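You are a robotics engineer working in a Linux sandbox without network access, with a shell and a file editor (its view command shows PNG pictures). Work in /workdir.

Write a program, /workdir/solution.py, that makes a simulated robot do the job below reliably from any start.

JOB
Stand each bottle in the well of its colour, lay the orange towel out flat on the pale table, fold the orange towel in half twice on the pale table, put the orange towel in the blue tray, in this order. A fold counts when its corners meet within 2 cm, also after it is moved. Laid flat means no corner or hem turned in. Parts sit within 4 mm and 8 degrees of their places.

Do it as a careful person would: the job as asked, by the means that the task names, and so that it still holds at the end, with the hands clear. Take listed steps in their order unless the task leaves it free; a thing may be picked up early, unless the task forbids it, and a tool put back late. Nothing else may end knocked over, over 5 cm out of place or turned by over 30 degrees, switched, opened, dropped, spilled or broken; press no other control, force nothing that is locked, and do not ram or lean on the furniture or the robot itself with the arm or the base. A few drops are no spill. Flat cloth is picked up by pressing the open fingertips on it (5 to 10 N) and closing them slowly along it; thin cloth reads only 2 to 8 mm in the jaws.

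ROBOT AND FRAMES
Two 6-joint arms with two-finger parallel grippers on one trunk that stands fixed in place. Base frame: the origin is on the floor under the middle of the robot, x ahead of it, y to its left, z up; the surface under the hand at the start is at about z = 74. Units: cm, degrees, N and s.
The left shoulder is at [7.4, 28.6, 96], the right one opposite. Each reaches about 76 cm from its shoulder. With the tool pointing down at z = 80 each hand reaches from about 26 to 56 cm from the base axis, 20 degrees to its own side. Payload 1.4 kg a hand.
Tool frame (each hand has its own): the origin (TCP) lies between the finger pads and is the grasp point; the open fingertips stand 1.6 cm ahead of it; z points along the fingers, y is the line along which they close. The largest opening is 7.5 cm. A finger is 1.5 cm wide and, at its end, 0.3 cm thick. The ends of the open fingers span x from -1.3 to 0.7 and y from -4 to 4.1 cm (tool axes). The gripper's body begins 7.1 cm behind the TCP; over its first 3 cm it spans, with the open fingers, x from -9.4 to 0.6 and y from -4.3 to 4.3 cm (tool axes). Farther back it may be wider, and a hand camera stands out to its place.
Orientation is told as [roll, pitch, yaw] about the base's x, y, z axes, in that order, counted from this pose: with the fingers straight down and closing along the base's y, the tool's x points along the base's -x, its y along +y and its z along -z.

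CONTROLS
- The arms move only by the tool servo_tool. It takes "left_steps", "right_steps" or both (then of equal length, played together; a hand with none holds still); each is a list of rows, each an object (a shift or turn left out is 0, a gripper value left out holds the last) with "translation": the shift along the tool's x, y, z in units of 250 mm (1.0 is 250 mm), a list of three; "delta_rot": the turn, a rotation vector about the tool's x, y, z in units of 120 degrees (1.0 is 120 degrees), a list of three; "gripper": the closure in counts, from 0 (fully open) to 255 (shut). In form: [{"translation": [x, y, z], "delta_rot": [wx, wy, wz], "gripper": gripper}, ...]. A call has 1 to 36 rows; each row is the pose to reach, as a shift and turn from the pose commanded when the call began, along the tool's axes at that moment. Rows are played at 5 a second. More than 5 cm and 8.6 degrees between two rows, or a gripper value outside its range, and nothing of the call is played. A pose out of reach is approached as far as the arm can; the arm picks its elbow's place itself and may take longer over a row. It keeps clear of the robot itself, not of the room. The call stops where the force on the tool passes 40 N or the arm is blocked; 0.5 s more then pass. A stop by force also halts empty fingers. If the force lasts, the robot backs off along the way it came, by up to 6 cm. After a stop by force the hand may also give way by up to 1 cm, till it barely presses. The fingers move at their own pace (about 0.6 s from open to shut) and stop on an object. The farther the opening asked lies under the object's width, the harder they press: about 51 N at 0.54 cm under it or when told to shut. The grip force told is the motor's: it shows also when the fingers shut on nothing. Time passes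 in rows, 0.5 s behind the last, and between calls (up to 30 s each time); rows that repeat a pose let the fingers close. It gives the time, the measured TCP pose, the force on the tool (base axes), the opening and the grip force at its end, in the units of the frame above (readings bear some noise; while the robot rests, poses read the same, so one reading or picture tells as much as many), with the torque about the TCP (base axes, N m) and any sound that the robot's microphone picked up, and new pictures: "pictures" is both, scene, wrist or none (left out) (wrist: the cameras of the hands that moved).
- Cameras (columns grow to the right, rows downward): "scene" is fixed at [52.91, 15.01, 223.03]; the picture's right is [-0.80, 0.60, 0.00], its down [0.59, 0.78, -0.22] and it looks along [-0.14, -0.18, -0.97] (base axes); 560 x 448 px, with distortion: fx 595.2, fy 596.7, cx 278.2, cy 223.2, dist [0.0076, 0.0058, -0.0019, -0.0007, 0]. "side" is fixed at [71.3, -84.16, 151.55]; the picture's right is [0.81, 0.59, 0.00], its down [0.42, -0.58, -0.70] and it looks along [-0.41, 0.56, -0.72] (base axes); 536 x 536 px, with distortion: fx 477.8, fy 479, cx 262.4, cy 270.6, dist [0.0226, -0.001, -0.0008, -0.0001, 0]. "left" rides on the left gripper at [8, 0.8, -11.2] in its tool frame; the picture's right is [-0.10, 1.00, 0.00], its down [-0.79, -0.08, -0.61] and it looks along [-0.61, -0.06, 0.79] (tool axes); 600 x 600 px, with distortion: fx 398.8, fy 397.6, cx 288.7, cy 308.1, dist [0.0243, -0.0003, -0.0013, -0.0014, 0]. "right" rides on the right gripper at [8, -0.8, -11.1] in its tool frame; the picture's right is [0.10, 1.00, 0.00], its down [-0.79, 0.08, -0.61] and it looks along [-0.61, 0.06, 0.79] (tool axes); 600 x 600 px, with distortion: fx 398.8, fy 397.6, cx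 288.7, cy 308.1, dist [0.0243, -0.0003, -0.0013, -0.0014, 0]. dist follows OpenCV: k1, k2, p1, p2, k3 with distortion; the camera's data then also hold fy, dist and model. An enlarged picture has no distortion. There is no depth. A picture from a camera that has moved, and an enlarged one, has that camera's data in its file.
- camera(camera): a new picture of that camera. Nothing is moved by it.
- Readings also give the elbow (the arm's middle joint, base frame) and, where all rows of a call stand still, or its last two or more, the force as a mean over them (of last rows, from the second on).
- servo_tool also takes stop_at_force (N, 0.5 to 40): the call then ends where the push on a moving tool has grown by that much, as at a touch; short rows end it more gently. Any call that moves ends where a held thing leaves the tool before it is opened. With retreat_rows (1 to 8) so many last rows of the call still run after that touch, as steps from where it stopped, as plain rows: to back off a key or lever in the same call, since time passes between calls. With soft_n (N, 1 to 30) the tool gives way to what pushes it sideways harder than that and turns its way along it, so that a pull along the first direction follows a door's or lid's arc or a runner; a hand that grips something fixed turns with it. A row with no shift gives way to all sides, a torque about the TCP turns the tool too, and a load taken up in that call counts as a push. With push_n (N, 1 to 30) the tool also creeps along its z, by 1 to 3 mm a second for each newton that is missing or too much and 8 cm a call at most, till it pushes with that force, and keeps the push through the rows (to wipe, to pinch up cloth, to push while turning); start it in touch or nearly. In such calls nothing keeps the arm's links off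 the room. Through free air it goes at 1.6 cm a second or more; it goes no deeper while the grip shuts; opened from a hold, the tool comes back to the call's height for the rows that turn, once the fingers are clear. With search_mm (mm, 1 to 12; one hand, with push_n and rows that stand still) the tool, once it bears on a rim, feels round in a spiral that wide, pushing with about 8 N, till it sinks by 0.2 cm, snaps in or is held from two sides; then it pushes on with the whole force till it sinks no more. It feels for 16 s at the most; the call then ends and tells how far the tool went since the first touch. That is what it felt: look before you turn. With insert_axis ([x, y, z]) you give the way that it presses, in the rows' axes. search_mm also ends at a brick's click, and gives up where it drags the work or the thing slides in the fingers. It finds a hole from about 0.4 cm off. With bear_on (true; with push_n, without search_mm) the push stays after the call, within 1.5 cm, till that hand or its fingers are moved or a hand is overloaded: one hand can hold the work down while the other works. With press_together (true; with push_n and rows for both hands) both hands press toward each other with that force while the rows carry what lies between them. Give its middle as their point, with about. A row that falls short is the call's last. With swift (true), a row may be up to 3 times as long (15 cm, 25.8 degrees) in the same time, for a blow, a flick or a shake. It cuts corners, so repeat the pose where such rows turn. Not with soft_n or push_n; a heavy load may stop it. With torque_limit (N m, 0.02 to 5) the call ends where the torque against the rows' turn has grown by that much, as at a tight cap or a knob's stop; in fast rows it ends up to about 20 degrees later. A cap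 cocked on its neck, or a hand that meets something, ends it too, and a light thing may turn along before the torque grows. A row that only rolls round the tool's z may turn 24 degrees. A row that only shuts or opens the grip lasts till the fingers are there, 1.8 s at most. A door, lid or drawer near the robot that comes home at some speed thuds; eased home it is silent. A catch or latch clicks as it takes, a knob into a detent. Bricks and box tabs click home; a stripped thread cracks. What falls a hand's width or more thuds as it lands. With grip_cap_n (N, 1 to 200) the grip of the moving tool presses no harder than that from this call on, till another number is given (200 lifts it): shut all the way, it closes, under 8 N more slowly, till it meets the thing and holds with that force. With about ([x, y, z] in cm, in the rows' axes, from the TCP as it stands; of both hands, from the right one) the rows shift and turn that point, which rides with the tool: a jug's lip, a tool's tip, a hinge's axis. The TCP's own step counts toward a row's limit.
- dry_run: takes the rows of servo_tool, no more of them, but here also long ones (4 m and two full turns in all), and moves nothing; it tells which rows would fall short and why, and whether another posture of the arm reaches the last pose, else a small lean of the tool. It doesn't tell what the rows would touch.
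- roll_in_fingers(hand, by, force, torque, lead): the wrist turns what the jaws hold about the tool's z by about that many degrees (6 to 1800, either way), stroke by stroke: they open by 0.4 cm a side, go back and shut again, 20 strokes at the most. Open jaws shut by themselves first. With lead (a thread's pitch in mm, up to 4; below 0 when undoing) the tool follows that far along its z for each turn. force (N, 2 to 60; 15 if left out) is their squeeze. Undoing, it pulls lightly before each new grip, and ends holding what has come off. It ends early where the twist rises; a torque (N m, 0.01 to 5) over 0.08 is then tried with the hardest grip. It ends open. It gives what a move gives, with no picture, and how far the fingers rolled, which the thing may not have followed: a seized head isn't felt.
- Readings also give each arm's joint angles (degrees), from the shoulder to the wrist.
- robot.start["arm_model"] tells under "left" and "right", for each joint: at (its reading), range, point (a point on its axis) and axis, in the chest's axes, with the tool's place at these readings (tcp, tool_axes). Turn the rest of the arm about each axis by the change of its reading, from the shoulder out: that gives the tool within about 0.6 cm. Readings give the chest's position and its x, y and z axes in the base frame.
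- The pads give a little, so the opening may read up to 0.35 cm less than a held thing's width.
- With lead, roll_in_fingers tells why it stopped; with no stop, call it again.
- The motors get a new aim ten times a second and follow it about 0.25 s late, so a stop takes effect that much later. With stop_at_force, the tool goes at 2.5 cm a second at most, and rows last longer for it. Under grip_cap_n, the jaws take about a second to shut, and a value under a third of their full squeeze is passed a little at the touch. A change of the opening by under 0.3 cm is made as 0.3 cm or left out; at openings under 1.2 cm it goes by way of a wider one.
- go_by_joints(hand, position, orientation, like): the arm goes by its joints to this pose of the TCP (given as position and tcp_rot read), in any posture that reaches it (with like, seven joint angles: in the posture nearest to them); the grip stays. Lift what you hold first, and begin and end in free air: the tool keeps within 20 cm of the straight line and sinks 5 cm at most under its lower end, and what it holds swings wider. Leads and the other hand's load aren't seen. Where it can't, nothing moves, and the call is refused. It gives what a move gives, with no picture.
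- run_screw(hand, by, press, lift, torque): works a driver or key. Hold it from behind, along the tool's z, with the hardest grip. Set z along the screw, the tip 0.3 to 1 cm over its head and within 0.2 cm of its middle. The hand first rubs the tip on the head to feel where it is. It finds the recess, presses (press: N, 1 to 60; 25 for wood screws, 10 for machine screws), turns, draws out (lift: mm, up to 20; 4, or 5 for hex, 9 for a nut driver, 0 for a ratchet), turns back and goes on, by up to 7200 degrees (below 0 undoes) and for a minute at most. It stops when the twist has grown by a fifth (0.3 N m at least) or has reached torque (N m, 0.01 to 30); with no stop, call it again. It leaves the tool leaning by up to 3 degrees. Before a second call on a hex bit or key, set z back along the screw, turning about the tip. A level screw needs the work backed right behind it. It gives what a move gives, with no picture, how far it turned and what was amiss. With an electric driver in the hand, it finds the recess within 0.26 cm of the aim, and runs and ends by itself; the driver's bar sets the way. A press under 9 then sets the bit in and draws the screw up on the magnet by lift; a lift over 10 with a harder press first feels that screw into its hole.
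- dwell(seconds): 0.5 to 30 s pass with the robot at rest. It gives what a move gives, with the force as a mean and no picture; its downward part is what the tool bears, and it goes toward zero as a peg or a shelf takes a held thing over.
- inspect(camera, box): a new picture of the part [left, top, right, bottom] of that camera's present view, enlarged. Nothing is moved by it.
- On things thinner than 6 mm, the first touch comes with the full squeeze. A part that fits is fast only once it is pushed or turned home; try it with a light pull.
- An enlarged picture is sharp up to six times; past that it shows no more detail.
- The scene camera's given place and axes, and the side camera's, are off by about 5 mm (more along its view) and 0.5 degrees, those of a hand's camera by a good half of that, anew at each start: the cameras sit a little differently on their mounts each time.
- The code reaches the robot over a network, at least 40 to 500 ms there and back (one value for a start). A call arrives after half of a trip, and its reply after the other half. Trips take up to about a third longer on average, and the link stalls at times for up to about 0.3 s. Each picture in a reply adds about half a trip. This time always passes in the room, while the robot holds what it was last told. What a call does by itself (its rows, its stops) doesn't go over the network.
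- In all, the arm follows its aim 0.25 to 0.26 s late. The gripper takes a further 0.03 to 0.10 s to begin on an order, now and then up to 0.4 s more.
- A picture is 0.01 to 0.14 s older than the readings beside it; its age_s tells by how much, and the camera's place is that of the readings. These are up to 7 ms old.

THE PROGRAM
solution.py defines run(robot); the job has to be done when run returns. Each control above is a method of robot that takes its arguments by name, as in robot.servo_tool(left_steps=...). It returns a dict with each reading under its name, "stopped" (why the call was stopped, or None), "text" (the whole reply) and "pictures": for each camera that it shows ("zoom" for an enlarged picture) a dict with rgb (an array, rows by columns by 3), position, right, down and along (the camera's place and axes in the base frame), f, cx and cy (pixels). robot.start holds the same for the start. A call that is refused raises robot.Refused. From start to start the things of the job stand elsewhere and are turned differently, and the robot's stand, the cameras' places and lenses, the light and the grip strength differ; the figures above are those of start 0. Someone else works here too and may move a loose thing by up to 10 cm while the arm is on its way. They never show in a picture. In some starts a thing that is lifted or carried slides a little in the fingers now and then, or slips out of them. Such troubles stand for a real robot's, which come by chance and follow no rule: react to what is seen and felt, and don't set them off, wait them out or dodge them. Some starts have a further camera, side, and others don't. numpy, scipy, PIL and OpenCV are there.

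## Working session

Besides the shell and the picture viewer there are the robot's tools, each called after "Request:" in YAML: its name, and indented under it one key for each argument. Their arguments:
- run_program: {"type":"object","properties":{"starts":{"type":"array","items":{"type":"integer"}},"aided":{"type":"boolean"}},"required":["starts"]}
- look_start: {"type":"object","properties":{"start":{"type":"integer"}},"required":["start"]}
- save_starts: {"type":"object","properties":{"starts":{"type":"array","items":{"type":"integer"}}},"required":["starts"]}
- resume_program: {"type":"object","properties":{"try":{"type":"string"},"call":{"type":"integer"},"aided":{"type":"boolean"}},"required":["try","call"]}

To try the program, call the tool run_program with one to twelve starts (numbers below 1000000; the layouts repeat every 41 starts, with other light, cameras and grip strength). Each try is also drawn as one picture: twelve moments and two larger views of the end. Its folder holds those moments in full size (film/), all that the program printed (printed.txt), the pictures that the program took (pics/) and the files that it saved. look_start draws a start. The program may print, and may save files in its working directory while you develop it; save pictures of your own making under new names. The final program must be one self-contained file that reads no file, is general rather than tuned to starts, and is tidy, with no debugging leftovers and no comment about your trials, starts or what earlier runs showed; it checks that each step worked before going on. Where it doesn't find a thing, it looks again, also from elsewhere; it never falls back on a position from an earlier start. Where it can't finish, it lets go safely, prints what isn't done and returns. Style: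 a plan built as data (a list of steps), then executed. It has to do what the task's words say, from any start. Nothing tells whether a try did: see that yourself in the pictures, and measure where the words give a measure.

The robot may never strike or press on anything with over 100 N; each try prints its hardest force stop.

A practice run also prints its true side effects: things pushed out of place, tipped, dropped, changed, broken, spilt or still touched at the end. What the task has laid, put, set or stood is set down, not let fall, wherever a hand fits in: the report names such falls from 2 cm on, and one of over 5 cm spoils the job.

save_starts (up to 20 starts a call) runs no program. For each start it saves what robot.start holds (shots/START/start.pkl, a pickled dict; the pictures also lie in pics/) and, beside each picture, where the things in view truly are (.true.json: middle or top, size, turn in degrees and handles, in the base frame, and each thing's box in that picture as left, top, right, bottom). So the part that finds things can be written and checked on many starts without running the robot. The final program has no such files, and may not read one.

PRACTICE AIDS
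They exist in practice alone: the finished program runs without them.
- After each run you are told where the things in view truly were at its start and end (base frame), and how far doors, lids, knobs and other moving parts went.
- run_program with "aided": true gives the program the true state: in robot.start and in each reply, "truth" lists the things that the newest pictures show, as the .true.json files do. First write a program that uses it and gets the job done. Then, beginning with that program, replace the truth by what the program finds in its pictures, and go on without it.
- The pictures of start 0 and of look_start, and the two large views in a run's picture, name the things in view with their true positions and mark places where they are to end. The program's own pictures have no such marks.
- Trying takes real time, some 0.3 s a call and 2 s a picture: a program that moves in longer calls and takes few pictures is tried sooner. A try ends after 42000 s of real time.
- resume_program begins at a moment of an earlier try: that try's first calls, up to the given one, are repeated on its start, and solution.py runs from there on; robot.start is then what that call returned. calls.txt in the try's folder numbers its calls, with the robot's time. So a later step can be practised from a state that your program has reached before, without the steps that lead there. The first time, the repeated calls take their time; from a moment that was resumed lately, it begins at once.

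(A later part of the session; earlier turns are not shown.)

View /workdir/viz/a.jpg

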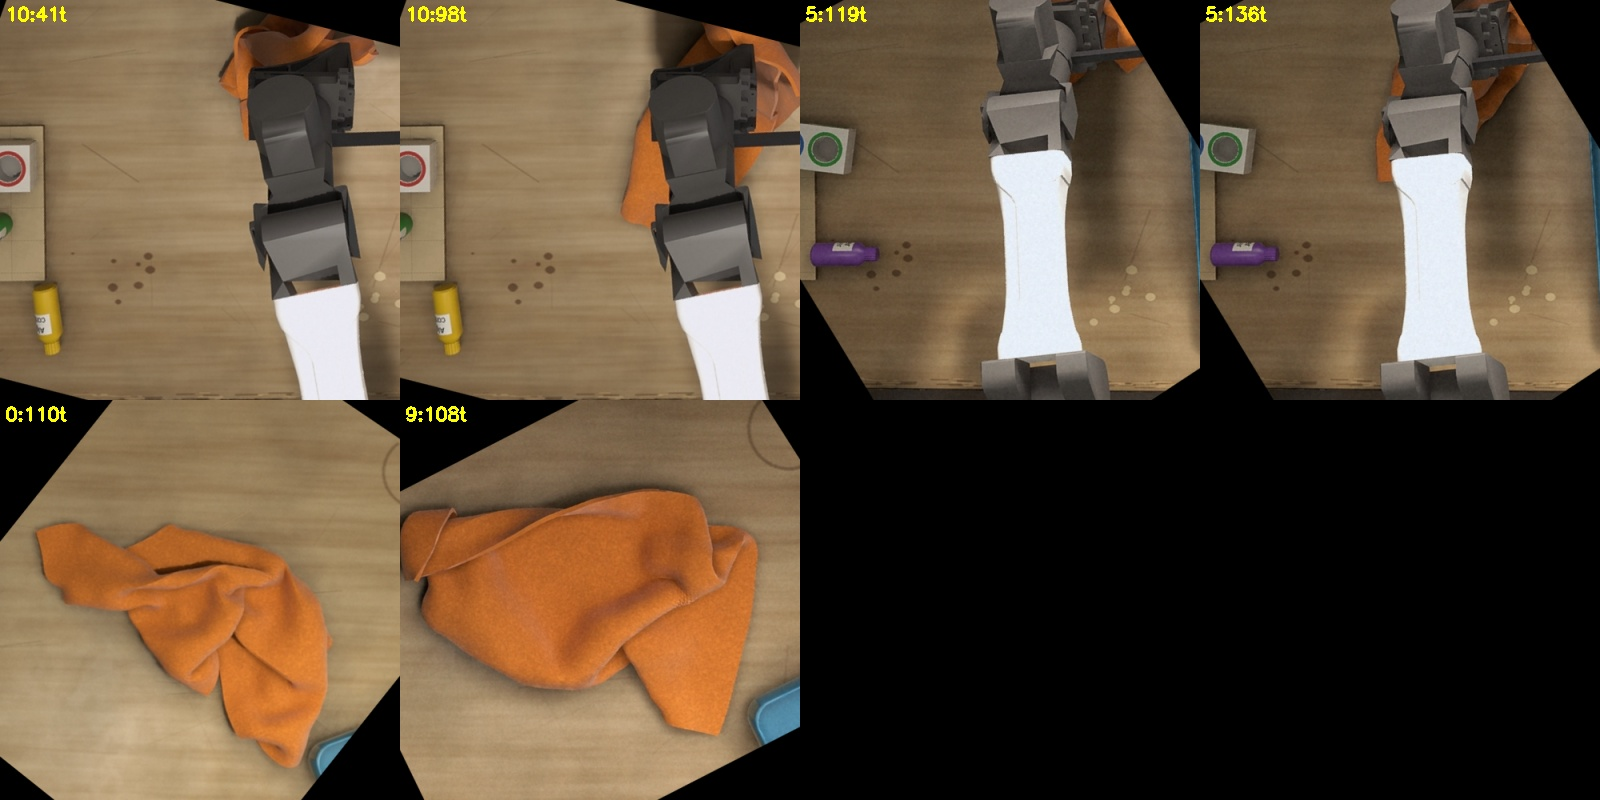

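```bash
cd /workdir && python3 - <<'E'
import sys;sys.path.insert(0,'dev')
from ed import *
sub('p2_reach','''# The plate that bears the arms, and the mast between them.
OWN_BODY = [Box(Pose(np.array([0.0, 0.0, 82.5]), np.eye(3)), np.array([16.7, 60.0, 3.7]), 0.0),
            Box(Pose(np.array([-6.0, 0.0, 125.0]), np.eye(3)), np.array([4.0, 3.0, 40.0]), 2.0)]''',
'''# The plate that bears the arms, the mast between them, and the unseen corner behind the left one.
OWN_BODY = [Box(frame([0, 0, 82.5], 0), np.array([16.7, 60, 3.7]), 0),
            Box(frame([-6, 0, 125], 0), np.array([4, 3, 40]), 2),
            Box(frame([-20, 46, 120], 0), np.array([20, 6, 30]), 0)]''')
fn('p7_cloth','carry','''
def carry(rig, stations, obstacles, pitching=0.5, **options):
    """Lead held cloth through stations.

    A station is ({hand: the fingertip's place with the tool's axes}, how far these may turn).
    pitching is what a turn about the line between the hands costs, as against other turns.
    """
    poses = {hand: arm.aim for hand, arm in rig.arms.items()}
    ways, obstacles = {hand: [] for hand in stations[0][0]}, obstacles + [PLATE_BERTH]
    for tips, freedom in stations:
        between = unit(tips["left"].p - tips["right"].p) if len(tips) > 1 else np.zeros(3)
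        turned = (norm(TILTS) ** 2 + (pitching - 1) * (TILTS @ between) ** 2) / freedom ** 2
        choices, costs = {}, {}
        for hand, tip in tips.items():
            choices[hand] = tip_pose(tip.p, turn_by(TILTS) @ tip.R)
            motion = norm(inverse(hand, choices[hand]) - inverse(hand, poses[hand]))
            other = None if len(tips) > 1 else poses[opposite(hand)]
            costs[hand] = (turned + (motion / 120) ** 2
                           + awkwardness(rig, hand, choices[hand], obstacles, other=other))
        cost, best = best_pair(choices, costs)
        dbg("  carry", [(h[0], tips[h].p, turn_vector(best[h].R @ tips[h].R.T).round()) for h in tips], cost)  #dbg
        if np.isinf(cost):
            raise Trouble("the cloth cannot be carried there")
        poses.update(best)
        for hand in tips:
            ways[hand].append(best[hand])
    stopped = pursue(rig, ways, loaded=len(ways) > 1, **options)
    if stopped and (stopped == OUT_OF_REACH or "stop_at_force" not in options):
        raise Trouble(stopped)
    check_hold(rig, ways)
''')
sub('p7_cloth','def carry(rig','''def pursue(rig, ways, **options):
    """Lead hands through their waypoints, going on where a pose between two of them falls short."""
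    hand = next(iter(ways))
    for _ in range(4):
        path = stacked([rig.arms[hand].aim] + ways[hand]).p
        stopped = rig.move(ways, **options)
        if stopped != OUT_OF_REACH:
            break
        away = norm(path - rig.arms[hand].pose.p)
        passed = np.argmin(away[:-1] + away[1:] - norm(np.diff(path, axis=0)))
        ways = {name: way[passed:] for name, way in ways.items()}
    return stopped


def carry(rig''')
s=open('src/p8_towel.py').read()
a=s.index('def open_edge');b=s.index('def hand_span')
s=s[:a]+'''def corner_pairs(outline):
    """Pairs of a left and a right corner, the likeliest ends of a near, short edge first."""
    pairs = []
    for left, right in itertools.permutations(find_corners(outline), 2):
        line, apart = edge_between(left.point, right.point), norm(left.point - right.point)
        facing = abs(bearing(line.R[:, 0]))
        if facing < 100 and 9 < apart < 36:
            cloth = local(line, outline.points)[:, 0]
            doubt = (np.sqrt(min(left.flaw, 16)) + np.sqrt(min(right.flaw, 16))
                     + max(facing - 30, 0) / 10 + line.p[0] / 4 + min(-cloth.min(), cloth.max()) / 3
                     + abs(apart - TOWEL_WIDTH) / (4 if apart < TOWEL_WIDTH else 2))
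            pairs.append((doubt, left, right))
    return [pair[1:] for pair in sorted(pairs, key=lambda pair: pair[0])]


def open_edge(outline):
    """The left and right end of a short edge that lies open toward the robot, if there is one."""
    if area_within(outline.points) < 0.5 * TOWEL_LENGTH * TOWEL_WIDTH:
        return None
    for left, right in corner_pairs(outline):
        facing = bearing(left.point - right.point) - 90
        if (abs(norm(left.point - right.point) - TOWEL_WIDTH + 0.8) < 1.8 and abs(facing) < 45
                and all(corner.flaw < 6 and abs(wrapped(bearing(corner.inward) - facing + 45 * side)) < 20
                        for corner, side in ((left, 1), (right, -1)))):
            return left.point, right.point
    return None


def tip_pinches(outline, tip, depth):
    """Pinches at a tip of the towel, and beside it in case it lies against something."""
    for steps in (0, 10, -10, 20, -20):
        loop = np.roll(outline.points, -norm(outline.points - tip).argmin() - steps, 0)
        inward = unit(np.cross(UP, loop[10] - loop[-10]))
        yield Pinch(loop[0] + depth * inward + 1.4 * UP, bearing(inward), 6.2, 8.0 if depth < 6.2 else 3.0)


def take_tip(rig, room, lane, hands, tips, depth=4.3):
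    """Pinch up the first of these tips that is in reach; gives the hand's yaw to it, the tip and the pinch."""
    for hand, tip in itertools.product(hands, tips):
        later = Pose(placed(lane, [15, 12 * HANDS[hand], 10]), lane.R @ turn("z", -18 * HANDS[hand]))
        for pinch in tip_pinches(room.towel, tip, depth + 0.5 * (room.misses % 3)):
            then = {hand: joined(later, inverted(frame(pinch.anchor, pinch.inward)))}
            cost, poses = plan_pinches(rig, {hand: pinch}, room.obstacles(), 12, then)
            dbg("tip", hand, pinch.anchor, round(pinch.inward), cost)  #dbg
            if np.isfinite(cost):
                hover(rig, poses, room.obstacles(), pinch.opening)
                room.misses += 1
                pinch_cloth(rig, {hand: pinch}, poses)
                room.misses = 0
                return {hand: yaw_to_cloth(pinch, poses[hand])}, tip, pinch
    raise Trouble("no tip of the towel is in reach")


def add_right_hand(rig, room, lane, yaws, showings, within):
    """Add the right hand at a tip that the left one lays out; gives the taut span, or else 0.

    Each of the showings tells the spots near which that tip should lie by then.
    """
    for spots in showings:
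        rig.set_jaws(["right"], 5.0)
        raise_hands(rig, room.obstacles(), ["right"])
        clear_view(rig, spots.mean(0) + circle(12), room.obstacles(), ["right"])
        try:
            room.towel = find_towel(rig.look_around(spots.mean(0), within + 12), partial(behind_arms, rig))
            dbg_side(rig)  #dbg
            rated = [(norm(spots - corner.point).min(), corner) for corner in find_corners(room.towel)]
            rated.sort(key=lambda pair: pair[0] * within / 30 + np.sqrt(min(pair[1].flaw, 25)))
            tips = [corner.point for off, corner in rated[:3] if off < within]
            yaws.update(take_tip(rig, room, lane, ["right"], tips)[0])
        except Trouble:
            dbg("added hand:", sys.exc_info()[1])  #dbg
            check_hold(rig, ["left"])
        else:
            return stretch(rig, room, lane, yaws)
    return 0


def stretch(rig, room, lane, yaws):
    """Lift the towel and draw it taut between the hands; gives the span for that."""
    over, slack = partial(station, yaws, lane, 12), max(0.85 * hand_span(rig), 17)
    carry(rig, [over(24, slack, -SPLAY, 60), over(42, slack, -10, 60)], room.obstacles())
    carry(rig, [over(42, 52, -35, 60)], room.obstacles(), stop_at_force=7)
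    dbg("span", slack, hand_span(rig) - 0.7)  #dbg
    dbg_side(rig, 32)  #dbg
    return hand_span(rig) - 0.7


def show_neighbour(rig, room, lane, yaws, pinch, tip, neighbour):
    """Pull the held tip away, so that the corner next to it comes out of the folds."""
    aslant = turn_by(50 * heading(pinch.inward - 90)) @ attitude(pinch.inward + yaws["left"])
    way = heading(bearing(tip - neighbour) - 33)
    for draw in (21, 25):
        spot = np.clip(neighbour + draw * way + 17 * UP, [27, -30, 0], [58, lane.p[1] + 16, 99])
        carry(rig, [({"left": Pose(spot, aslant)}, 30)], room.obstacles(), speed=12)
        yield neighbour + np.arange(draw - 8)[:, None] * way


def trail(rig, room, lane, yaws, height):
    """Hang the towel from one hand and lay it away; gives the spot where its lowest corner may land."""
    side = HANDS[next(iter(yaws))]
    for speed, rest, ahead, aside, rise in ((16, 4, 3, -3, 54), (7, 0, 13, 0, 44), (14, 0, 38, 9, height)):
        carry(rig, [station(yaws, lane, ahead, rise, 2 * side * aside, 0, 60)], room.obstacles(),
              speed=speed, rest=rest)
    return placed(lane, [[5, -3, 0]])


def show_crown(rig, room, lane, yaws, span):
    """Held by its diagonal, the towel lets two corners hang: drag these out over the table."""
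    line = joined(Pose(placed(lane, [32, 13, 0]), lane.R @ turn("z", 15)), frame([0, -span / 2, 0], 0))
    stations = [station(yaws, line, ahead, height, span, -45, 60)
                for ahead, height in ((-26, 32), (-25, 21), (-13, 14), (0, 9), (6, 9))]
    carry(rig, stations[:4], room.obstacles(), speed=10)
    yield placed(line, [[-21, span / 2 - 14, 0]])
    carry(rig, [({"left": stations[4][0]["left"]}, 60)], room.obstacles(), speed=10)
    yield placed(line, [[-17, span / 2 - 12, 0]])


def trail_out(rig, room, lane, yaws, _span):
    """Lay the towel in a strand from one hand, so that one of its corners lies nearest the robot."""
    hand = next(iter(yaws))
    rig.set_jaws([opposite(hand)], 5.0)
    raise_hands(rig, room.obstacles(), [opposite(hand)])
    make_way(rig, opposite(hand), room.obstacles())
    trail(rig, room, lane, {hand: yaws[hand]}, 5)
    let_go(rig, {hand: lane.R[:, 0]}, room.obstacles())


def shake_out(rig, room, lane, yaws, span):
    """Lay the hanging towel away from the robot, so that its free end lies open.

    That end has to touch down slowly and at a flat angle, or its hem gets tucked under.
    """
    for speed, rest, places in ((12, 4, [(1.5, 45.5)]), (6, 0, [(3, 44.5), (18, 37.5)]),
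                                (15, 0, [(26, 28), (33, 17), (37, 5)])):
        carry(rig, [station(yaws, lane, *place, span, 0, 60) for place in places], room.obstacles(),
              speed=speed, rest=rest)
    let_go(rig, dict.fromkeys(yaws, -lane.R[:, 0]), room.obstacles())


'''+s[b:]
open('src/p8_towel.py','w').write(s)
fn('p8_towel','lift_edge','''
def lift_edge(rig, room, lane, corners):
    """Lift the towel by the corners of its near edge; gives the hands' yaws and span."""
    yaws, holds = take_edge(rig, room, corners, SINGLE, lane, -SPLAY)
    over, span = partial(station, yaws, edge_between(*corners)), taut_span(TOWEL_WIDTH, holds, SINGLE)
    carry(rig, [over(4, 9, span, -SPLAY, 30), over(8, 28, span, -SPLAY / 2, 45)], room.obstacles(), speed=16)
    return yaws, span
''')
fn('p8_towel','draw_out','''
def draw_out(rig, room, lane, yaws, span):
    """Set the hanging towel's free end down far away, and draw the rest back to the robot."""
    over, obstacles = partial(station, yaws, lane), room.obstacles()
    reach = next(ahead for ahead in np.arange(52, 0, -0.5) if all(
        norm((placed(lane, [ahead, side * span / 2, 0]) - shoulder(hand))[:2]) < HIGH_REACH
        for hand, side in HANDS.items()))
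    carry(rig, [over(26, 47, span, 0, 60), over(reach, 45.5, span, 0, 60)], obstacles, speed=16, rest=4)
    carry(rig, [over(reach - back, height, span, 0, 60) for back, height in ((0, 43.3), (3, 41.3), (7, 38.5))],
          obstacles, speed=6)
    carry(rig, [over(reach - 19, 27, span, -10, 45), over(max(reach - 30, 11), 16, span, -20, 30),
                over(6.5, 7, span, -SPLAY, 20), over(0.5, 1.6, span, -SPLAY, 15)],
          obstacles + [PLATE_BERTH._replace(rounding=3.8)], speed=11)
    dbg_hold(rig)  #dbg
    let_go(rig, {hand: -lane.R @ heading(-side * SPLAY) for hand, side in HANDS.items()},
           obstacles, (0.7, 1.8))
''')
fn('p8_towel','flatten_towel','''
def take_tips(rig, room, lane, last):
    """Take the crumpled towel by two tips, at best the ends of a short edge; gives the yaws and span.

    last tells how the towel was laid down before.
    """
    pairs, rim = corner_pairs(room.towel), list(room.towel.points[::30])
    tips = [left.point for left, _ in pairs] + [corner.point for corner in find_corners(room.towel)]
    if last is trail_out:
        tips.sort(key=lambda tip: norm(tip - lane.p))
    # With both fingertips on the cloth, a pinch takes the top layer alone and so undoes folds.
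    unfolding = last == "folded"
    yaws, tip, pinch = take_tip(rig, room, lane, HANDS, tips + rim, 7.2 if unfolding else 4.3)
    neighbours = [right.point for left, right in pairs if np.array_equal(left.point, tip)]
    if "right" in yaws or unfolding or last is shake_out:
        return yaws, 0
    if last is trail_out or not neighbours:
        span = add_right_hand(rig, room, lane, yaws, 2 * [trail(rig, room, lane, yaws, 14)], 24)
    else:
        span = add_right_hand(rig, room, lane, yaws,
                              show_neighbour(rig, room, lane, yaws, pinch, tip, neighbours[0]), 10)
    if span > 36:
        span = add_right_hand(rig, room, lane, yaws, show_crown(rig, room, lane, yaws, span), 14)
    return yaws, span


def flatten_towel(rig, room):
    """Hanging free opens one end of the towel, so it is laid out one way and then the other."""
    lane, edge = plan_lane(room.obstacles())[1], open_edge(room.towel)
    last, room.laid = room.laid, None
    if edge and last != "folded":
        yaws, span = lift_edge(rig, room, lane, edge)
        lay_out = draw_out if last is shake_out else shake_out
    else:
        yaws, span = take_tips(rig, room, lane, last)
        lay_out = shake_out if 20.5 < span < 31.5 else trail_out
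    lay_out(rig, room, lane, yaws, span)
    room.laid = lay_out
    dbg("LAID", lay_out.__name__)  #dbg
    survey_towel(rig, room)
''')
sub('p4_see','self.tray_shift, self.misses, self.shaken, self.packet_facing = 0.0, 0, False, 0.0','self.tray_shift, self.misses, self.laid, self.packet_facing = 0.0, 0, None, 0.0')
sub('p8_towel','''OPENING, SKEW = 5.0, 5.0
HALVE_PATH = [(6, [(40, 21.8, 70), (26, 15.3, 70)]), (12, [(16, 7, 55), (10, 2, 40)])]
''','''OPENING, SKEW, LEAN = 5.0, 11.0, 56
''')
fn('p8_towel','halve_towel','''
def halve_towel(rig, room):
    """Lift the towel by its middle till the halves hang together, and draw them back to the robot.

    The hands lean so far that the bend under them makes up for the bend at the table.
    """
    obstacles = room.obstacles()
    lane = plan_lane(obstacles)[1]
    yaws, line = take_middle(rig, room, Pose(placed(lane, [10, 0, 2]), lane.R @ turn("y", -30)))
    over, span, room.laid = partial(station, yaws), hand_span(rig) + 0.4, "folded"
    carry(rig, [over(line, 0, 12, span, 0, 20), over(line, 0, 23.5, span, 0, 30, 20),
                over(lane, 39, 23, span, 0, 30, LEAN)], obstacles, 9, speed=12, rest=4)
    dbg_side(rig)  #dbg
    for speed, path in ((6, [(37, 21.8, LEAN), (24, 15.3, LEAN)]), (12, [(16, 7, 40), (10, 2, 25)])):
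        carry(rig, [over(lane, ahead, height, span, 0, 30, lean) for ahead, height, lean in path],
              obstacles, 9, speed=speed)
        dbg_side(rig)  #dbg
    let_go(rig, dict.fromkeys(HANDS, -lane.R[:, 0]), obstacles)
    survey_towel(rig, room, 2 * LAYER)
''')
s=open('dev/w1.py').read()
a=s.index("    seq=iter([diamond");b=s.index("    room.towel=sheet(Pose(placed(lane,[21.6")
s=s[:a]+'''    sol.find_towel=lambda *a:next(seq,room.towel);seq=iter([]);S['spans']=iter([18]);keep=room.towel
    do('short',lambda:flatten_towel(rig,room))
    room.towel=sheet(frame(placed(lane,[36,-8,0]),30),20,20);room.laid=shake_out;do('far',lambda:flatten_towel(rig,room))
    room.towel=diamond([5+s%4*5,-2+s%4*2,0],15);room.laid=trail_out
    seq=iter([diamond([4+s%3*4,-3+s%3,0],15),diamond([13+s%2*4,-5,0],5)]);S['spans']=iter([47,26])
    do('shake',lambda:flatten_towel(rig,room));room.laid=None;seq=iter([])
    if next(S['spans'],0) and 'shake' in os.environ.get('ONLY','shake'): out.append('no crown')
    room.towel=sheet(Pose(placed(lane,[24,0,0]),lane.R),32,29.3)
    do('shake1',lambda:flatten_towel(rig,room))
    room.laid=shake_out;do('draw',lambda:flatten_towel(rig,room))
'''+s[b:].replace("[21.6,0,0]","[20.2,0,0]")
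s=s.replace("def carry2(rig,st,ob,**k)","def carry2(rig,st,ob,*a,**k)").replace("_carry(rig,st,ob,**k)","_carry(rig,st,ob,*a,**k)")
open('dev/w1.py','w').write(s)
E
python3 dev/build.py tt && dev/w.sh
```

```text
2476 lines
  !! left [ 36.11  10.53 122.18] [-33.3  -33.62 121.08  -1.06   0.71  -0.7 ] slack 53.9 clear -0.7
  !! left [ 35.65  12.47 125.03] [-31.22 -37.29 123.23  -7.01   0.98  -1.2 ] slack 50.7 clear -1.1
2 0 gap 4.5 [ 23.8 -13. ] -4.0 [] 337s sim 7s cpu
  !! left [ 37.68  13.76 123.82] [-29.02 -35.41 125.31 -10.89   3.3   -2.68] slack 49.7 clear -0.3
  !! left [ 35.63  15.45 126.18] [-29.   -41.24 129.13 -16.35   4.51  -4.29] slack 45.9 clear -1.3
3 0 gap 4.1 [ 23.8 -16.5] -4.0 [('short', 'the cloth cannot be carried there')] 337s sim 7s cpu
  !! left [ 37.68  13.76 123.82] [-29.02 -35.41 125.31 -10.89   3.3   -2.68] slack 49.7 clear -0.3
  !! left [ 35.63  15.45 126.18] [-29.   -41.24 129.13 -16.35   4.51  -4.29] slack 45.9 clear -1.3
8 10 gap 3.9 [ 23.8 -18.5] 4.0 [('fold1', "the towel's middle is out of reach")] 323s sim 6s cpu
  !! left [ 36.11  10.53 122.18] [-33.3  -33.62 121.08  -1.06   0.71  -0.7 ] slack 53.9 clear -0.7
  !! left [ 35.65  12.47 125.03] [-31.22 -37.29 123.23  -7.01   0.98  -1.2 ] slack 50.7 clear -1.1
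9 0 gap 5.8 [ 23.  -17.5] 0.0 [] 329s sim 6s cpu
  !! left [ 28.7   22.07 137.81] [-21.07 -49.63 132.98 -44.39   3.87   4.72] slack 38.4 clear -0.3
  !! left [ 34.63  19.3  128.56] [-22.54 -46.01 132.22 -22.25   1.75  -7.62] slack 42.0 clear -0.3
18 0 gap 6.0 [ 23.  -16.5] 0.0 [('short', 'the cloth cannot be carried there')] 349s sim 7s cpu
  !! left [ 37.68  13.76 123.82] [-29.02 -35.41 125.31 -10.89   3.3   -2.68] slack 49.7 clear -0.3
  !! left [ 35.63  15.45 126.18] [-29.   -41.24 129.13 -16.35   4.51  -4.29] slack 45.9 clear -1.3
20 6 gap 4.9 [ 23.  -16.5] 0.0 [('short', 'the cloth cannot be carried there')] 361s sim 7s cpu
  !! left [ 36.11  10.53 122.18] [-33.3  -33.62 121.08  -1.06   0.71  -0.7 ] slack 53.9 clear -0.7
  !! left [ 35.65  12.47 125.03] [-31.22 -37.29 123.23  -7.01   0.98  -1.2 ] slack 50.7 clear -1.1
23 0 gap 5.5 [ 23.8 -19.5] -4.0 [('short', 'the cloth cannot be carried there'), ('fold1', "the towel's middle is out of reach")] 285s sim 8s cpu
  !! left [ 36.11  10.53 122.18] [-33.3  -33.62 121.08  -1.06   0.71  -0.7 ] slack 53.9 clear -0.7
  !! left [ 35.65  12.47 125.03] [-31.22 -37.29 123.23  -7.01   0.98  -1.2 ] slack 50.7 clear -1.1
24 4.5 gap 4.7 [ 23. -19.] 0.0 [('fold1', "the towel's middle is out of reach")] 329s sim 6s cpu
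```

```bash
cd /workdir && sed -i 's/3 + poses.p\[:, 2\] - min(arm.aim.p\[2\], goal.p\[2\]))/3 + poses.p[:, 2] - min(arm.aim.p[2], goal.p[2], TRAVEL_Z + 3))/' src/p2_reach.py && python3 dev/build.py tt && ONLY=short,fold1,far python3 dev/w1.py 23 && grep -vE '  mv' /tmp/log.txt | cut -c1-200
```

```text
2476 lines
  !! left [ 34.73  19.55 128.54] [-22.45 -45.97 132.11 -22.1    3.49  -3.94] slack 42.0 clear -0.3
  !! left [ 32.48  20.85 130.9 ] [-22.   -50.01 134.37 -27.81   3.64  -4.93] slack 38.0 clear -0.6
  !! left [ 30.24  22.14 133.26] [-21.16 -53.07 135.92 -33.77   3.41  -5.62] slack 34.9 clear -0.7
  !! left [ 27.99  23.43 135.62] [-19.75 -55.12 136.75 -40.01   2.78  -5.77] slack 32.9 clear -0.4
23 0 gap 5.5 [ 23.8 -19.5] -4.0 [('short', 'the cloth cannot be carried there'), ('fold1', "the towel's middle is out of reach")] 68s sim 1s cpugrep: /tmp/log.txt: No such file or directory
```

```bash
cd /workdir && V=1 ONLY=short,fold1 python3 dev/w1.py 23 | grep -v ' mv' | cut -c1-200; cat > /tmp/q.py <<'E'
import sys,os; sys.path.insert(0,'/workdir/dev');os.chdir('/tmp')
from b1 import *
rig=Rig(Fake(23))
for yaw in (-105,75):
  for lean in range(-42,43,12):
    R=attitude(yaw)@turn_by([0,-lean,0]);p=tip_pose([43.8,-8,74.6],R)
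    print(yaw,lean,inverse('left',p).round(),[rig.arms['left'].slack(shifted(p,z*UP)).round() for z in (0,7,13.4)],inverse('right',tip_pose([42,-33,74.6],R)).round())
E
python3 /tmp/q.py
```

```text
tip left [45.05 -9.76 75.4 ] -104 1.6142604459608227
  carry [('l', array([ 53.87, -16.23,  91.  ]), array([-15., -15.,  15.]))] 0.9886655673519125
tip right [ 40.41 -26.64  75.4 ] 13 0.0
  carry [('l', array([ 36.41, -11.25,  98.  ]), array([-30.,   0., -15.])), ('r', array([ 35.14, -29.43,  98.  ]), array([  0., -15., -15.]))] 0.9252789046814885
  carry [('l', array([ 36.41, -11.25, 116.  ]), array([-15., -45., -30.])), ('r', array([ 35.14, -29.43, 116.  ]), array([ -0., -45.,  15.]))] 1.1293692831500737
  carry [('l', array([ 36.4 , -11.36, 116.  ]), array([-30., -30.,   0.])), ('r', array([ 35.14, -29.32, 116.  ]), array([ 15., -45., -15.]))] 0.7995371826538549
span 18.222874417807585 17.30176823069559
  carry [('l', array([ 26.58, -22.7 , 128.  ]), array([-105.,   -0.,    0.]))] inf
take middle inf [ 43.75 -20.9   74.  ] {'left': (np.float64(74.0), array([-0.16, -0.57, -0.81])), 'right': (np.float64(75.0), array([-0.03, -0.1 , -0.99]))}
23 0 gap 5.5 [ 23.8 -19.5] -4.0 [('short', 'the cloth cannot be carried there'), ('fold1', "the towel's middle is out of reach")] 33s sim 1s cpu
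-105 -42 [-57.  94.  14. 104.  30. -39.] [np.float64(-51.0), np.float64(-58.0), np.float64(-63.0)] [-29.  52. 104.  37.  40. -71.]
-105 -30 [-56.  91.  14.  96.  22. -45.] [np.float64(-44.0), np.float64(-50.0), np.float64(-56.0)] [-25.  45. 109.  33.  29. -78.]
-105 -18 [-53.  88.  14.  89.  14. -50.] [np.float64(-37.0), np.float64(-44.0), np.float64(-50.0)] [-20.  39. 111.  31.  18. -84.]
-105 -6 [-51.  86.  14.  84.   5. -54.] [np.float64(-31.0), np.float64(-38.0), np.float64(-45.0)] [-15.  36. 112.  32.   6. -90.]
-105 6 [-47.  85.  14.  78.  -5. -58.] [np.float64(-26.0), np.float64(-33.0), np.float64(-40.0)] [ -9.  35. 111.  35.  -6. -97.]
-105 18 [-44.  70.  43.  57. -16. -60.] [np.float64(23.0), np.float64(-2.0), np.float64(-35.0)] [  -2.   37.  108.   40.  -18. -103.]
-105 30 [-40.  63.  60.  43. -27. -62.] [np.float64(39.0), np.float64(33.0), np.float64(8.0)] [   3.   41.  102.   47.  -28. -111.]
-105 42 [-36.  60.  70.  32. -39. -63.] [np.float64(49.0), np.float64(46.0), np.float64(33.0)] [   8.   48.   95.   57.  -38. -120.]
75 -42 [-29.  64.  75.  28. -40. 109.] [np.float64(9.0), np.float64(9.0), np.float64(9.0)] [ 17.  63.  81.  62. -35.  50.]
75 -30 [-32.  62.  71.  37. -29. 109.] [np.float64(9.0), np.float64(9.0), np.float64(9.0)] [ 13.  53.  91.  51. -26.  58.]
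75 -18 [-35.  63.  65.  46. -17. 111.] [np.float64(7.0), np.float64(7.0), np.float64(7.0)] [  9.  46.  99.  43. -16.  64.]
75 -6 [-39.  66.  53.  58.  -5. 114.] [np.float64(4.0), np.float64(4.0), np.float64(-24.0)] [  5.  40. 105.  37.  -6.  70.]
75 6 [-43.  76.  31.  75.   5. 118.] [np.float64(-5.0), np.float64(-40.0), np.float64(-46.0)] [ -1.  36. 109.  33.   6.  76.]
75 18 [-47.  85.  14.  91.  15. 123.] [np.float64(-39.0), np.float64(-46.0), np.float64(-52.0)] [ -7.  35. 112.  31.  18.  82.]
75 30 [-50.  86.  14.  98.  24. 129.] [np.float64(-46.0), np.float64(-53.0), np.float64(-59.0)] [-13.  35. 112.  31.  30.  88.]
75 42 [-53.  89.  14. 107.  32. 136.] [np.float64(-54.0), np.float64(-61.0), np.float64(-67.0)] [-19.  39. 111.  34.  42.  96.]
```

```bash
cd /workdir && cat > /tmp/q.py <<'E'
import sys,os; sys.path.insert(0,'/workdir/dev');os.chdir('/tmp')
from b1 import *
rig=Rig(Fake(23));arm=rig.arms['left'];hand='left'
arm.told=arm.command(forward(hand,RESTING[hand][0]));goal=forward(hand,RESTING[hand][2])
for facing in (-35,-20,-10):
    ahead = forward(hand, [facing, 12, 96, 62, 0, 0]);way=swing(hand, arm.aim, ahead, 2) + swing(hand, ahead, goal, 2)
    poses = stacked([pose for a, b in zip([arm.aim] + way, way) for pose in swing(hand, a, b)])
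    print(clearance(hand,poses,[],5.),poses.p[:,2])
print([inverse(hand,p) for p in route(rig,hand,goal,[])])
E
python3 /tmp/q.py
```

```text
[ 8.06  8.64  9.23  9.82 10.42 11.02 10.01  5.67  3.26  2.35  2.21  2.79] [ 99.04  98.44  97.78  97.08  96.33  95.53 100.38 108.39 118.36 128.59 137.18 142.38]
[ 8.06  8.64  9.23  9.82 10.42 11.02  9.76  6.02  4.21  3.38  2.91  2.79] [ 99.04  98.44  97.78  97.08  96.33  95.53 100.38 108.39 118.36 128.59 137.18 142.38]
[ 8.06  8.64  9.23  9.82 10.42 11.02  9.55  6.28  4.87  4.07  3.37  2.79] [ 99.04  98.44  97.78  97.08  96.33  95.53 100.38 108.39 118.36 128.59 137.18 142.38]
[array([-47.5,   4.5,  99.5,  66. ,   0. ,  -0. ]), array([-35.,  12.,  96.,  62.,   0.,  -0.]), array([-22.5, -21.5, 115.5,   1. ,   0. ,  -0. ]), array([-10., -55., 135., -60.,   0.,  -0.])]
```

```bash
cd /workdir && python3 - <<'E'
import sys;sys.path.insert(0,'dev')
from ed import *
fn('p2_reach','route','''
def route(rig, hand, goal, obstacles):
    """Six waypoints that take a raised hand to a raised goal, clear of the obstacles."""
    arm = rig.arms[hand]
    straight = arm.between(arm.aim, goal, np.arange(1, 7) / 6)
    ends = inverse(hand, stacked([arm.aim, goal]))
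    ways = [swing(hand, arm.aim, goal, 6), [chosen(straight, k) for k in range(6)]]
    for facing in (-20 * HANDS[hand], ends[:, 0].mean()):
        ahead = forward(hand, [facing, 12, 96, 62, 0, ends[:, 5].mean()])
        ways.append(swing(hand, arm.aim, ahead, 3) + swing(hand, ahead, goal, 3))

    def risk(way):
        poses = stacked([pose for a, b in zip([arm.aim] + way, way) for pose in swing(hand, a, b, 2)])
        room = np.minimum(clearance(hand, poses, obstacles, arm.opening),
                          3 + poses.p[:, 2] - min(arm.aim.p[2], goal.p[2], TRAVEL_Z + 3))
        return round(np.sum(np.maximum(1.5 - room, 0) ** 3))

    return min(ways, key=risk)
''')
sub('p2_reach','def swing(hand, a, b, count=3):','def swing(hand, a, b, count):')
sub('p8_towel','''    side = HANDS[next(iter(yaws))]
    for speed, rest, ahead, aside, rise in ((16, 4, 3, -3, 54), (7, 0, 13, 0, 44), (14, 0, 38, 9, height)):
        carry(rig, [station(yaws, lane, ahead, rise, 2 * side * aside, 0, 60)], room.obstacles(),
              speed=speed, rest=rest)
''','''    hand, obstacles = next(iter(yaws)), room.obstacles()
    other = opposite(hand)
    rig.set_jaws([other], 5.0)
    raise_hands(rig, obstacles, [other])
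    approach(rig, {other: forward(other, RESTING[other][hand == "right"])}, obstacles)
    for speed, rest, ahead, aside, rise in ((16, 4, 3, -3, 54), (7, 0, 13, 0, 44), (14, 0, 38, 9, height)):
        carry(rig, [station({hand: yaws[hand]}, lane, ahead, rise, 2 * aside, 0, 60)], obstacles,
              speed=speed, rest=rest)
''')
sub('p8_towel','''    hand = next(iter(yaws))
    rig.set_jaws([opposite(hand)], 5.0)
    raise_hands(rig, room.obstacles(), [opposite(hand)])
    make_way(rig, opposite(hand), room.obstacles())
    trail(rig, room, lane, {hand: yaws[hand]}, 5)
    let_go(rig, {hand: lane.R[:, 0]}, room.obstacles())
''','''    trail(rig, room, lane, yaws, 5)
    let_go(rig, dict.fromkeys(holding(rig), lane.R[:, 0]), room.obstacles())
''')
fn('p8_towel','turn_towel','''
def slide_towel(rig, room, now, twists, places):
    """Press open fingers on the towel, and slide it to the first of these twists and places that will do."""
    obstacles = room.obstacles()
    lane = plan_lane(obstacles)[1]
    for twist, ahead, spot in itertools.product(twists, places, [(-7.5, 10.5), (-7.5, 7.5), (-11, 7.5)]):
        goal = Pose(placed(lane, [ahead, 0, 0]), lane.R @ turn("z", twist))
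        cost, ways = plan_slide(rig, obstacles, now, goal, spot)
        dbg("slide", spot, twist, cost, {h: (yaw_of(w.R)[[0, -1]], w.R[[0, -1], 2, 0]) for h, w in ways.items()})  #dbg
        if np.isfinite(cost):
            break
    else:
        raise Trouble("the towel cannot be slid from where it lies")
    hover(rig, {hand: chosen(way, 0) for hand, way in ways.items()}, obstacles, 6.0)
    rig.travel({hand: [chosen(way, 0)] for hand, way in ways.items()}, speed=8, loaded=True)
    rig.travel({hand: [chosen(way, k) for k in (0, 0, 0, *range(len(way.p)))]
                for hand, way in ways.items()}, speed=5, push_n=2)
    rig.move({hand: [shifted(arm.aim, 2.5 * UP)] for hand, arm in rig.arms.items()})


def turn_towel(rig, room):
    """Slide the halved towel round, so that its hems lie to the right."""
    sheet = fit_sheet(room.towel)
    facing = bearing(sheet.pose.R[:, 0]) - 90 * (sheet.sides[0] < sheet.sides[1])
    slide_towel(rig, room, frame(sheet.pose.p, facing), (-92, -80), (18.5, 15.5))
    survey_towel(rig, room, 2 * LAYER)
''')
E
grep -n 'swing(' src/p*.py | grep -v p2_reach; python3 dev/build.py tt && dev/w.sh
```

```text
2482 lines
8 10 gap 3.9 [ 23.8 -18.5] 4.0 [('fold1', "the towel's middle is out of reach")] 323s sim 10s cpu
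23 0 gap 5.5 [ 23.8 -19.5] -4.0 [('fold1', "the towel's middle is out of reach")] 307s sim 10s cpu
24 4.5 gap 4.7 [ 23. -19.] 0.0 [('fold1', "the towel's middle is out of reach")] 333s sim 9s cpu
```

```bash
cd /workdir && python3 - <<'E'
import sys;sys.path.insert(0,'dev')
from ed import *
fn('p8_towel','plan_slide','''
def plan_slide(rig, obstacles, now, goal, spots):
    """The cost and the hands' ways for sliding the towel by two spots on it."""
    twist = wrapped(bearing(goal.R[:, 0]) - bearing(now.R[:, 0]))
    yaw, lean, later = combinations(range(-180, 180, 15), *[range(-30, 31, 15)] * 2)[..., None]
    shares = np.linspace(0, 1, 7)
    frames = Pose(now.p + np.minimum(2 * shares[:, None], 1) * (goal.p - now.p),
                  turn("z", shares * twist) @ now.R)
    R = attitude(yaw + shares * twist, lean + shares * (later - lean))
    ways = {hand: tip_pose(frames.p + frames.R @ at_height(spot, 2 * LAYER), R)
            for hand, spot in zip(HANDS, spots)}
    return best_pair(ways, {
        hand: (np.hypot(lean, later)[:, 0] / 30) ** 2
        + awkwardness(rig, hand, way, obstacles, 6.0).max(1)
        + awkwardness(rig, hand, aloft(chosen(way, np.s_[:, 0])), obstacles, 6.0)
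        for hand, way in ways.items()})
''')
sub('p8_towel','''def slide_towel(rig, room, now, twists, places):
    """Press open fingers on the towel, and slide it to the first of these twists and places that will do."""''',
'''def slide_towel(rig, room, now, twists, places, holds):
    """Press open fingers on the towel and slide it, with the first of these choices that will do."""''')
sub('p8_towel','spot in itertools.product(twists, places, [(-7.5, 10.5), (-7.5, 7.5), (-11, 7.5)]):','spots in itertools.product(twists, places, holds):')
sub('p8_towel','''now, goal, spot)
        dbg("slide", spot,''','''now, goal, spots)
        dbg("slide", spots,''')
sub('p8_towel','''(-92, -80), (18.5, 15.5))
''','''(-92, -80), (18.5, 15.5),
                [((-7.5, aside), (7.5, -aside)) for aside in (10.5, 7.5)])
''')
sub('p8_towel','''    corners, opening = fit_sheet(room.towel).corners, OPENING
''','''    sheet = fit_sheet(room.towel)
    if norm((placed(sheet.pose, [0, 12.6, 0]) - shoulder("left"))[:2]) > 50:
        slide_towel(rig, room, sheet.pose, [0], [16], [((-back, 10.5), (-back, -10.5)) for back in (13, 9)])
        survey_towel(rig, room)
    corners, opening = fit_sheet(room.towel).corners, OPENING
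''')
s=open('dev/w1.py').read()
s=s.replace("Rig.look=","_sl=sol.slide_towel\ndef sl(rig,room,now,t,p,h):\n    _sl(rig,room,now,t,p,h);room.towel=sheet(Pose(placed(lane,[16.3,0,0]),lane.R),44.8,29.3)\nsol.slide_towel=sl\nRig.look=")
open('dev/w1.py','w').write(s)
E
python3 dev/build.py tt && ONLY=fold1,turn dev/w.sh; sed -n '/^def calibrate/,$p' src/p3_calibrate.py; sed -n '/^def shows_seated/,/^def /p' src/p4_see.py
```

```text
2487 lines
def calibrate(rig):
    """Find how the arms and the cameras truly lie, and the cameras' colour casts."""
    rig.travel({hand: [Pose(np.clip(arm.aim.p, [0, -30, 96], [60, 30, 130]), arm.aim.R)]
                for hand, arm in rig.arms.items()})
    clear_view(rig, Grid((26, -30), (70, 35), 6).points(), [])
    chart = chart_table(rig)
    sightings, colours = {hand: [] for hand in HANDS}, {hand: [] for hand in HANDS}
    change = np.zeros(4)
    for visit, (reach, swing, z, lean, spin) in enumerate(2 * CALIBRATION_STATIONS):
        again = visit >= len(CALIBRATION_STATIONS)
        if again and min(map(len, sightings.values())) >= 4:
            break
        rig.travel({hand: [Pose(at_height(shoulder(hand) + (reach + 2 * again)
                                          * heading(-side * swing), z),
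                                attitude(-side * swing, lean) @ turn("z", -side * spin))]
                    for hand, side in HANDS.items()}, opening=0.0, rest=1)
        for hand, arm in rig.arms.items():
            view = rig.hand_view(hand)
            view.pose = recharted(view.pose, -change)
            seen = locate_camera(chart, view)
            if seen is not None and norm(turn_vector(seen.R @ view.pose.R.T)) < 12:
                sightings[hand].append((arm.read, seen))
                colours[hand].append(wood_grain(view, 45)[2])
        change = fit_errors(rig, sightings)
    if min(map(len, sightings.values())) < 2:
        raise Trouble("the hand cameras could not be matched to the scene camera")
    rig.scene.pose = recharted(rig.scene.pose, change)
    for hand in HANDS:
        rig.balance[hand] = WOOD / np.median(colours[hand], axis=0)


def shows_seated(view, room, colour):
    top = placed(room.over_well(colour, -WELL_DEPTH), np.vstack([circle(1, 6.1), circle(0.6, 7.5)]))
    return sample(coloured(view, colour), view.pixel(top)).mean() > 0.7


def find_bottle(view, room, colour):
```

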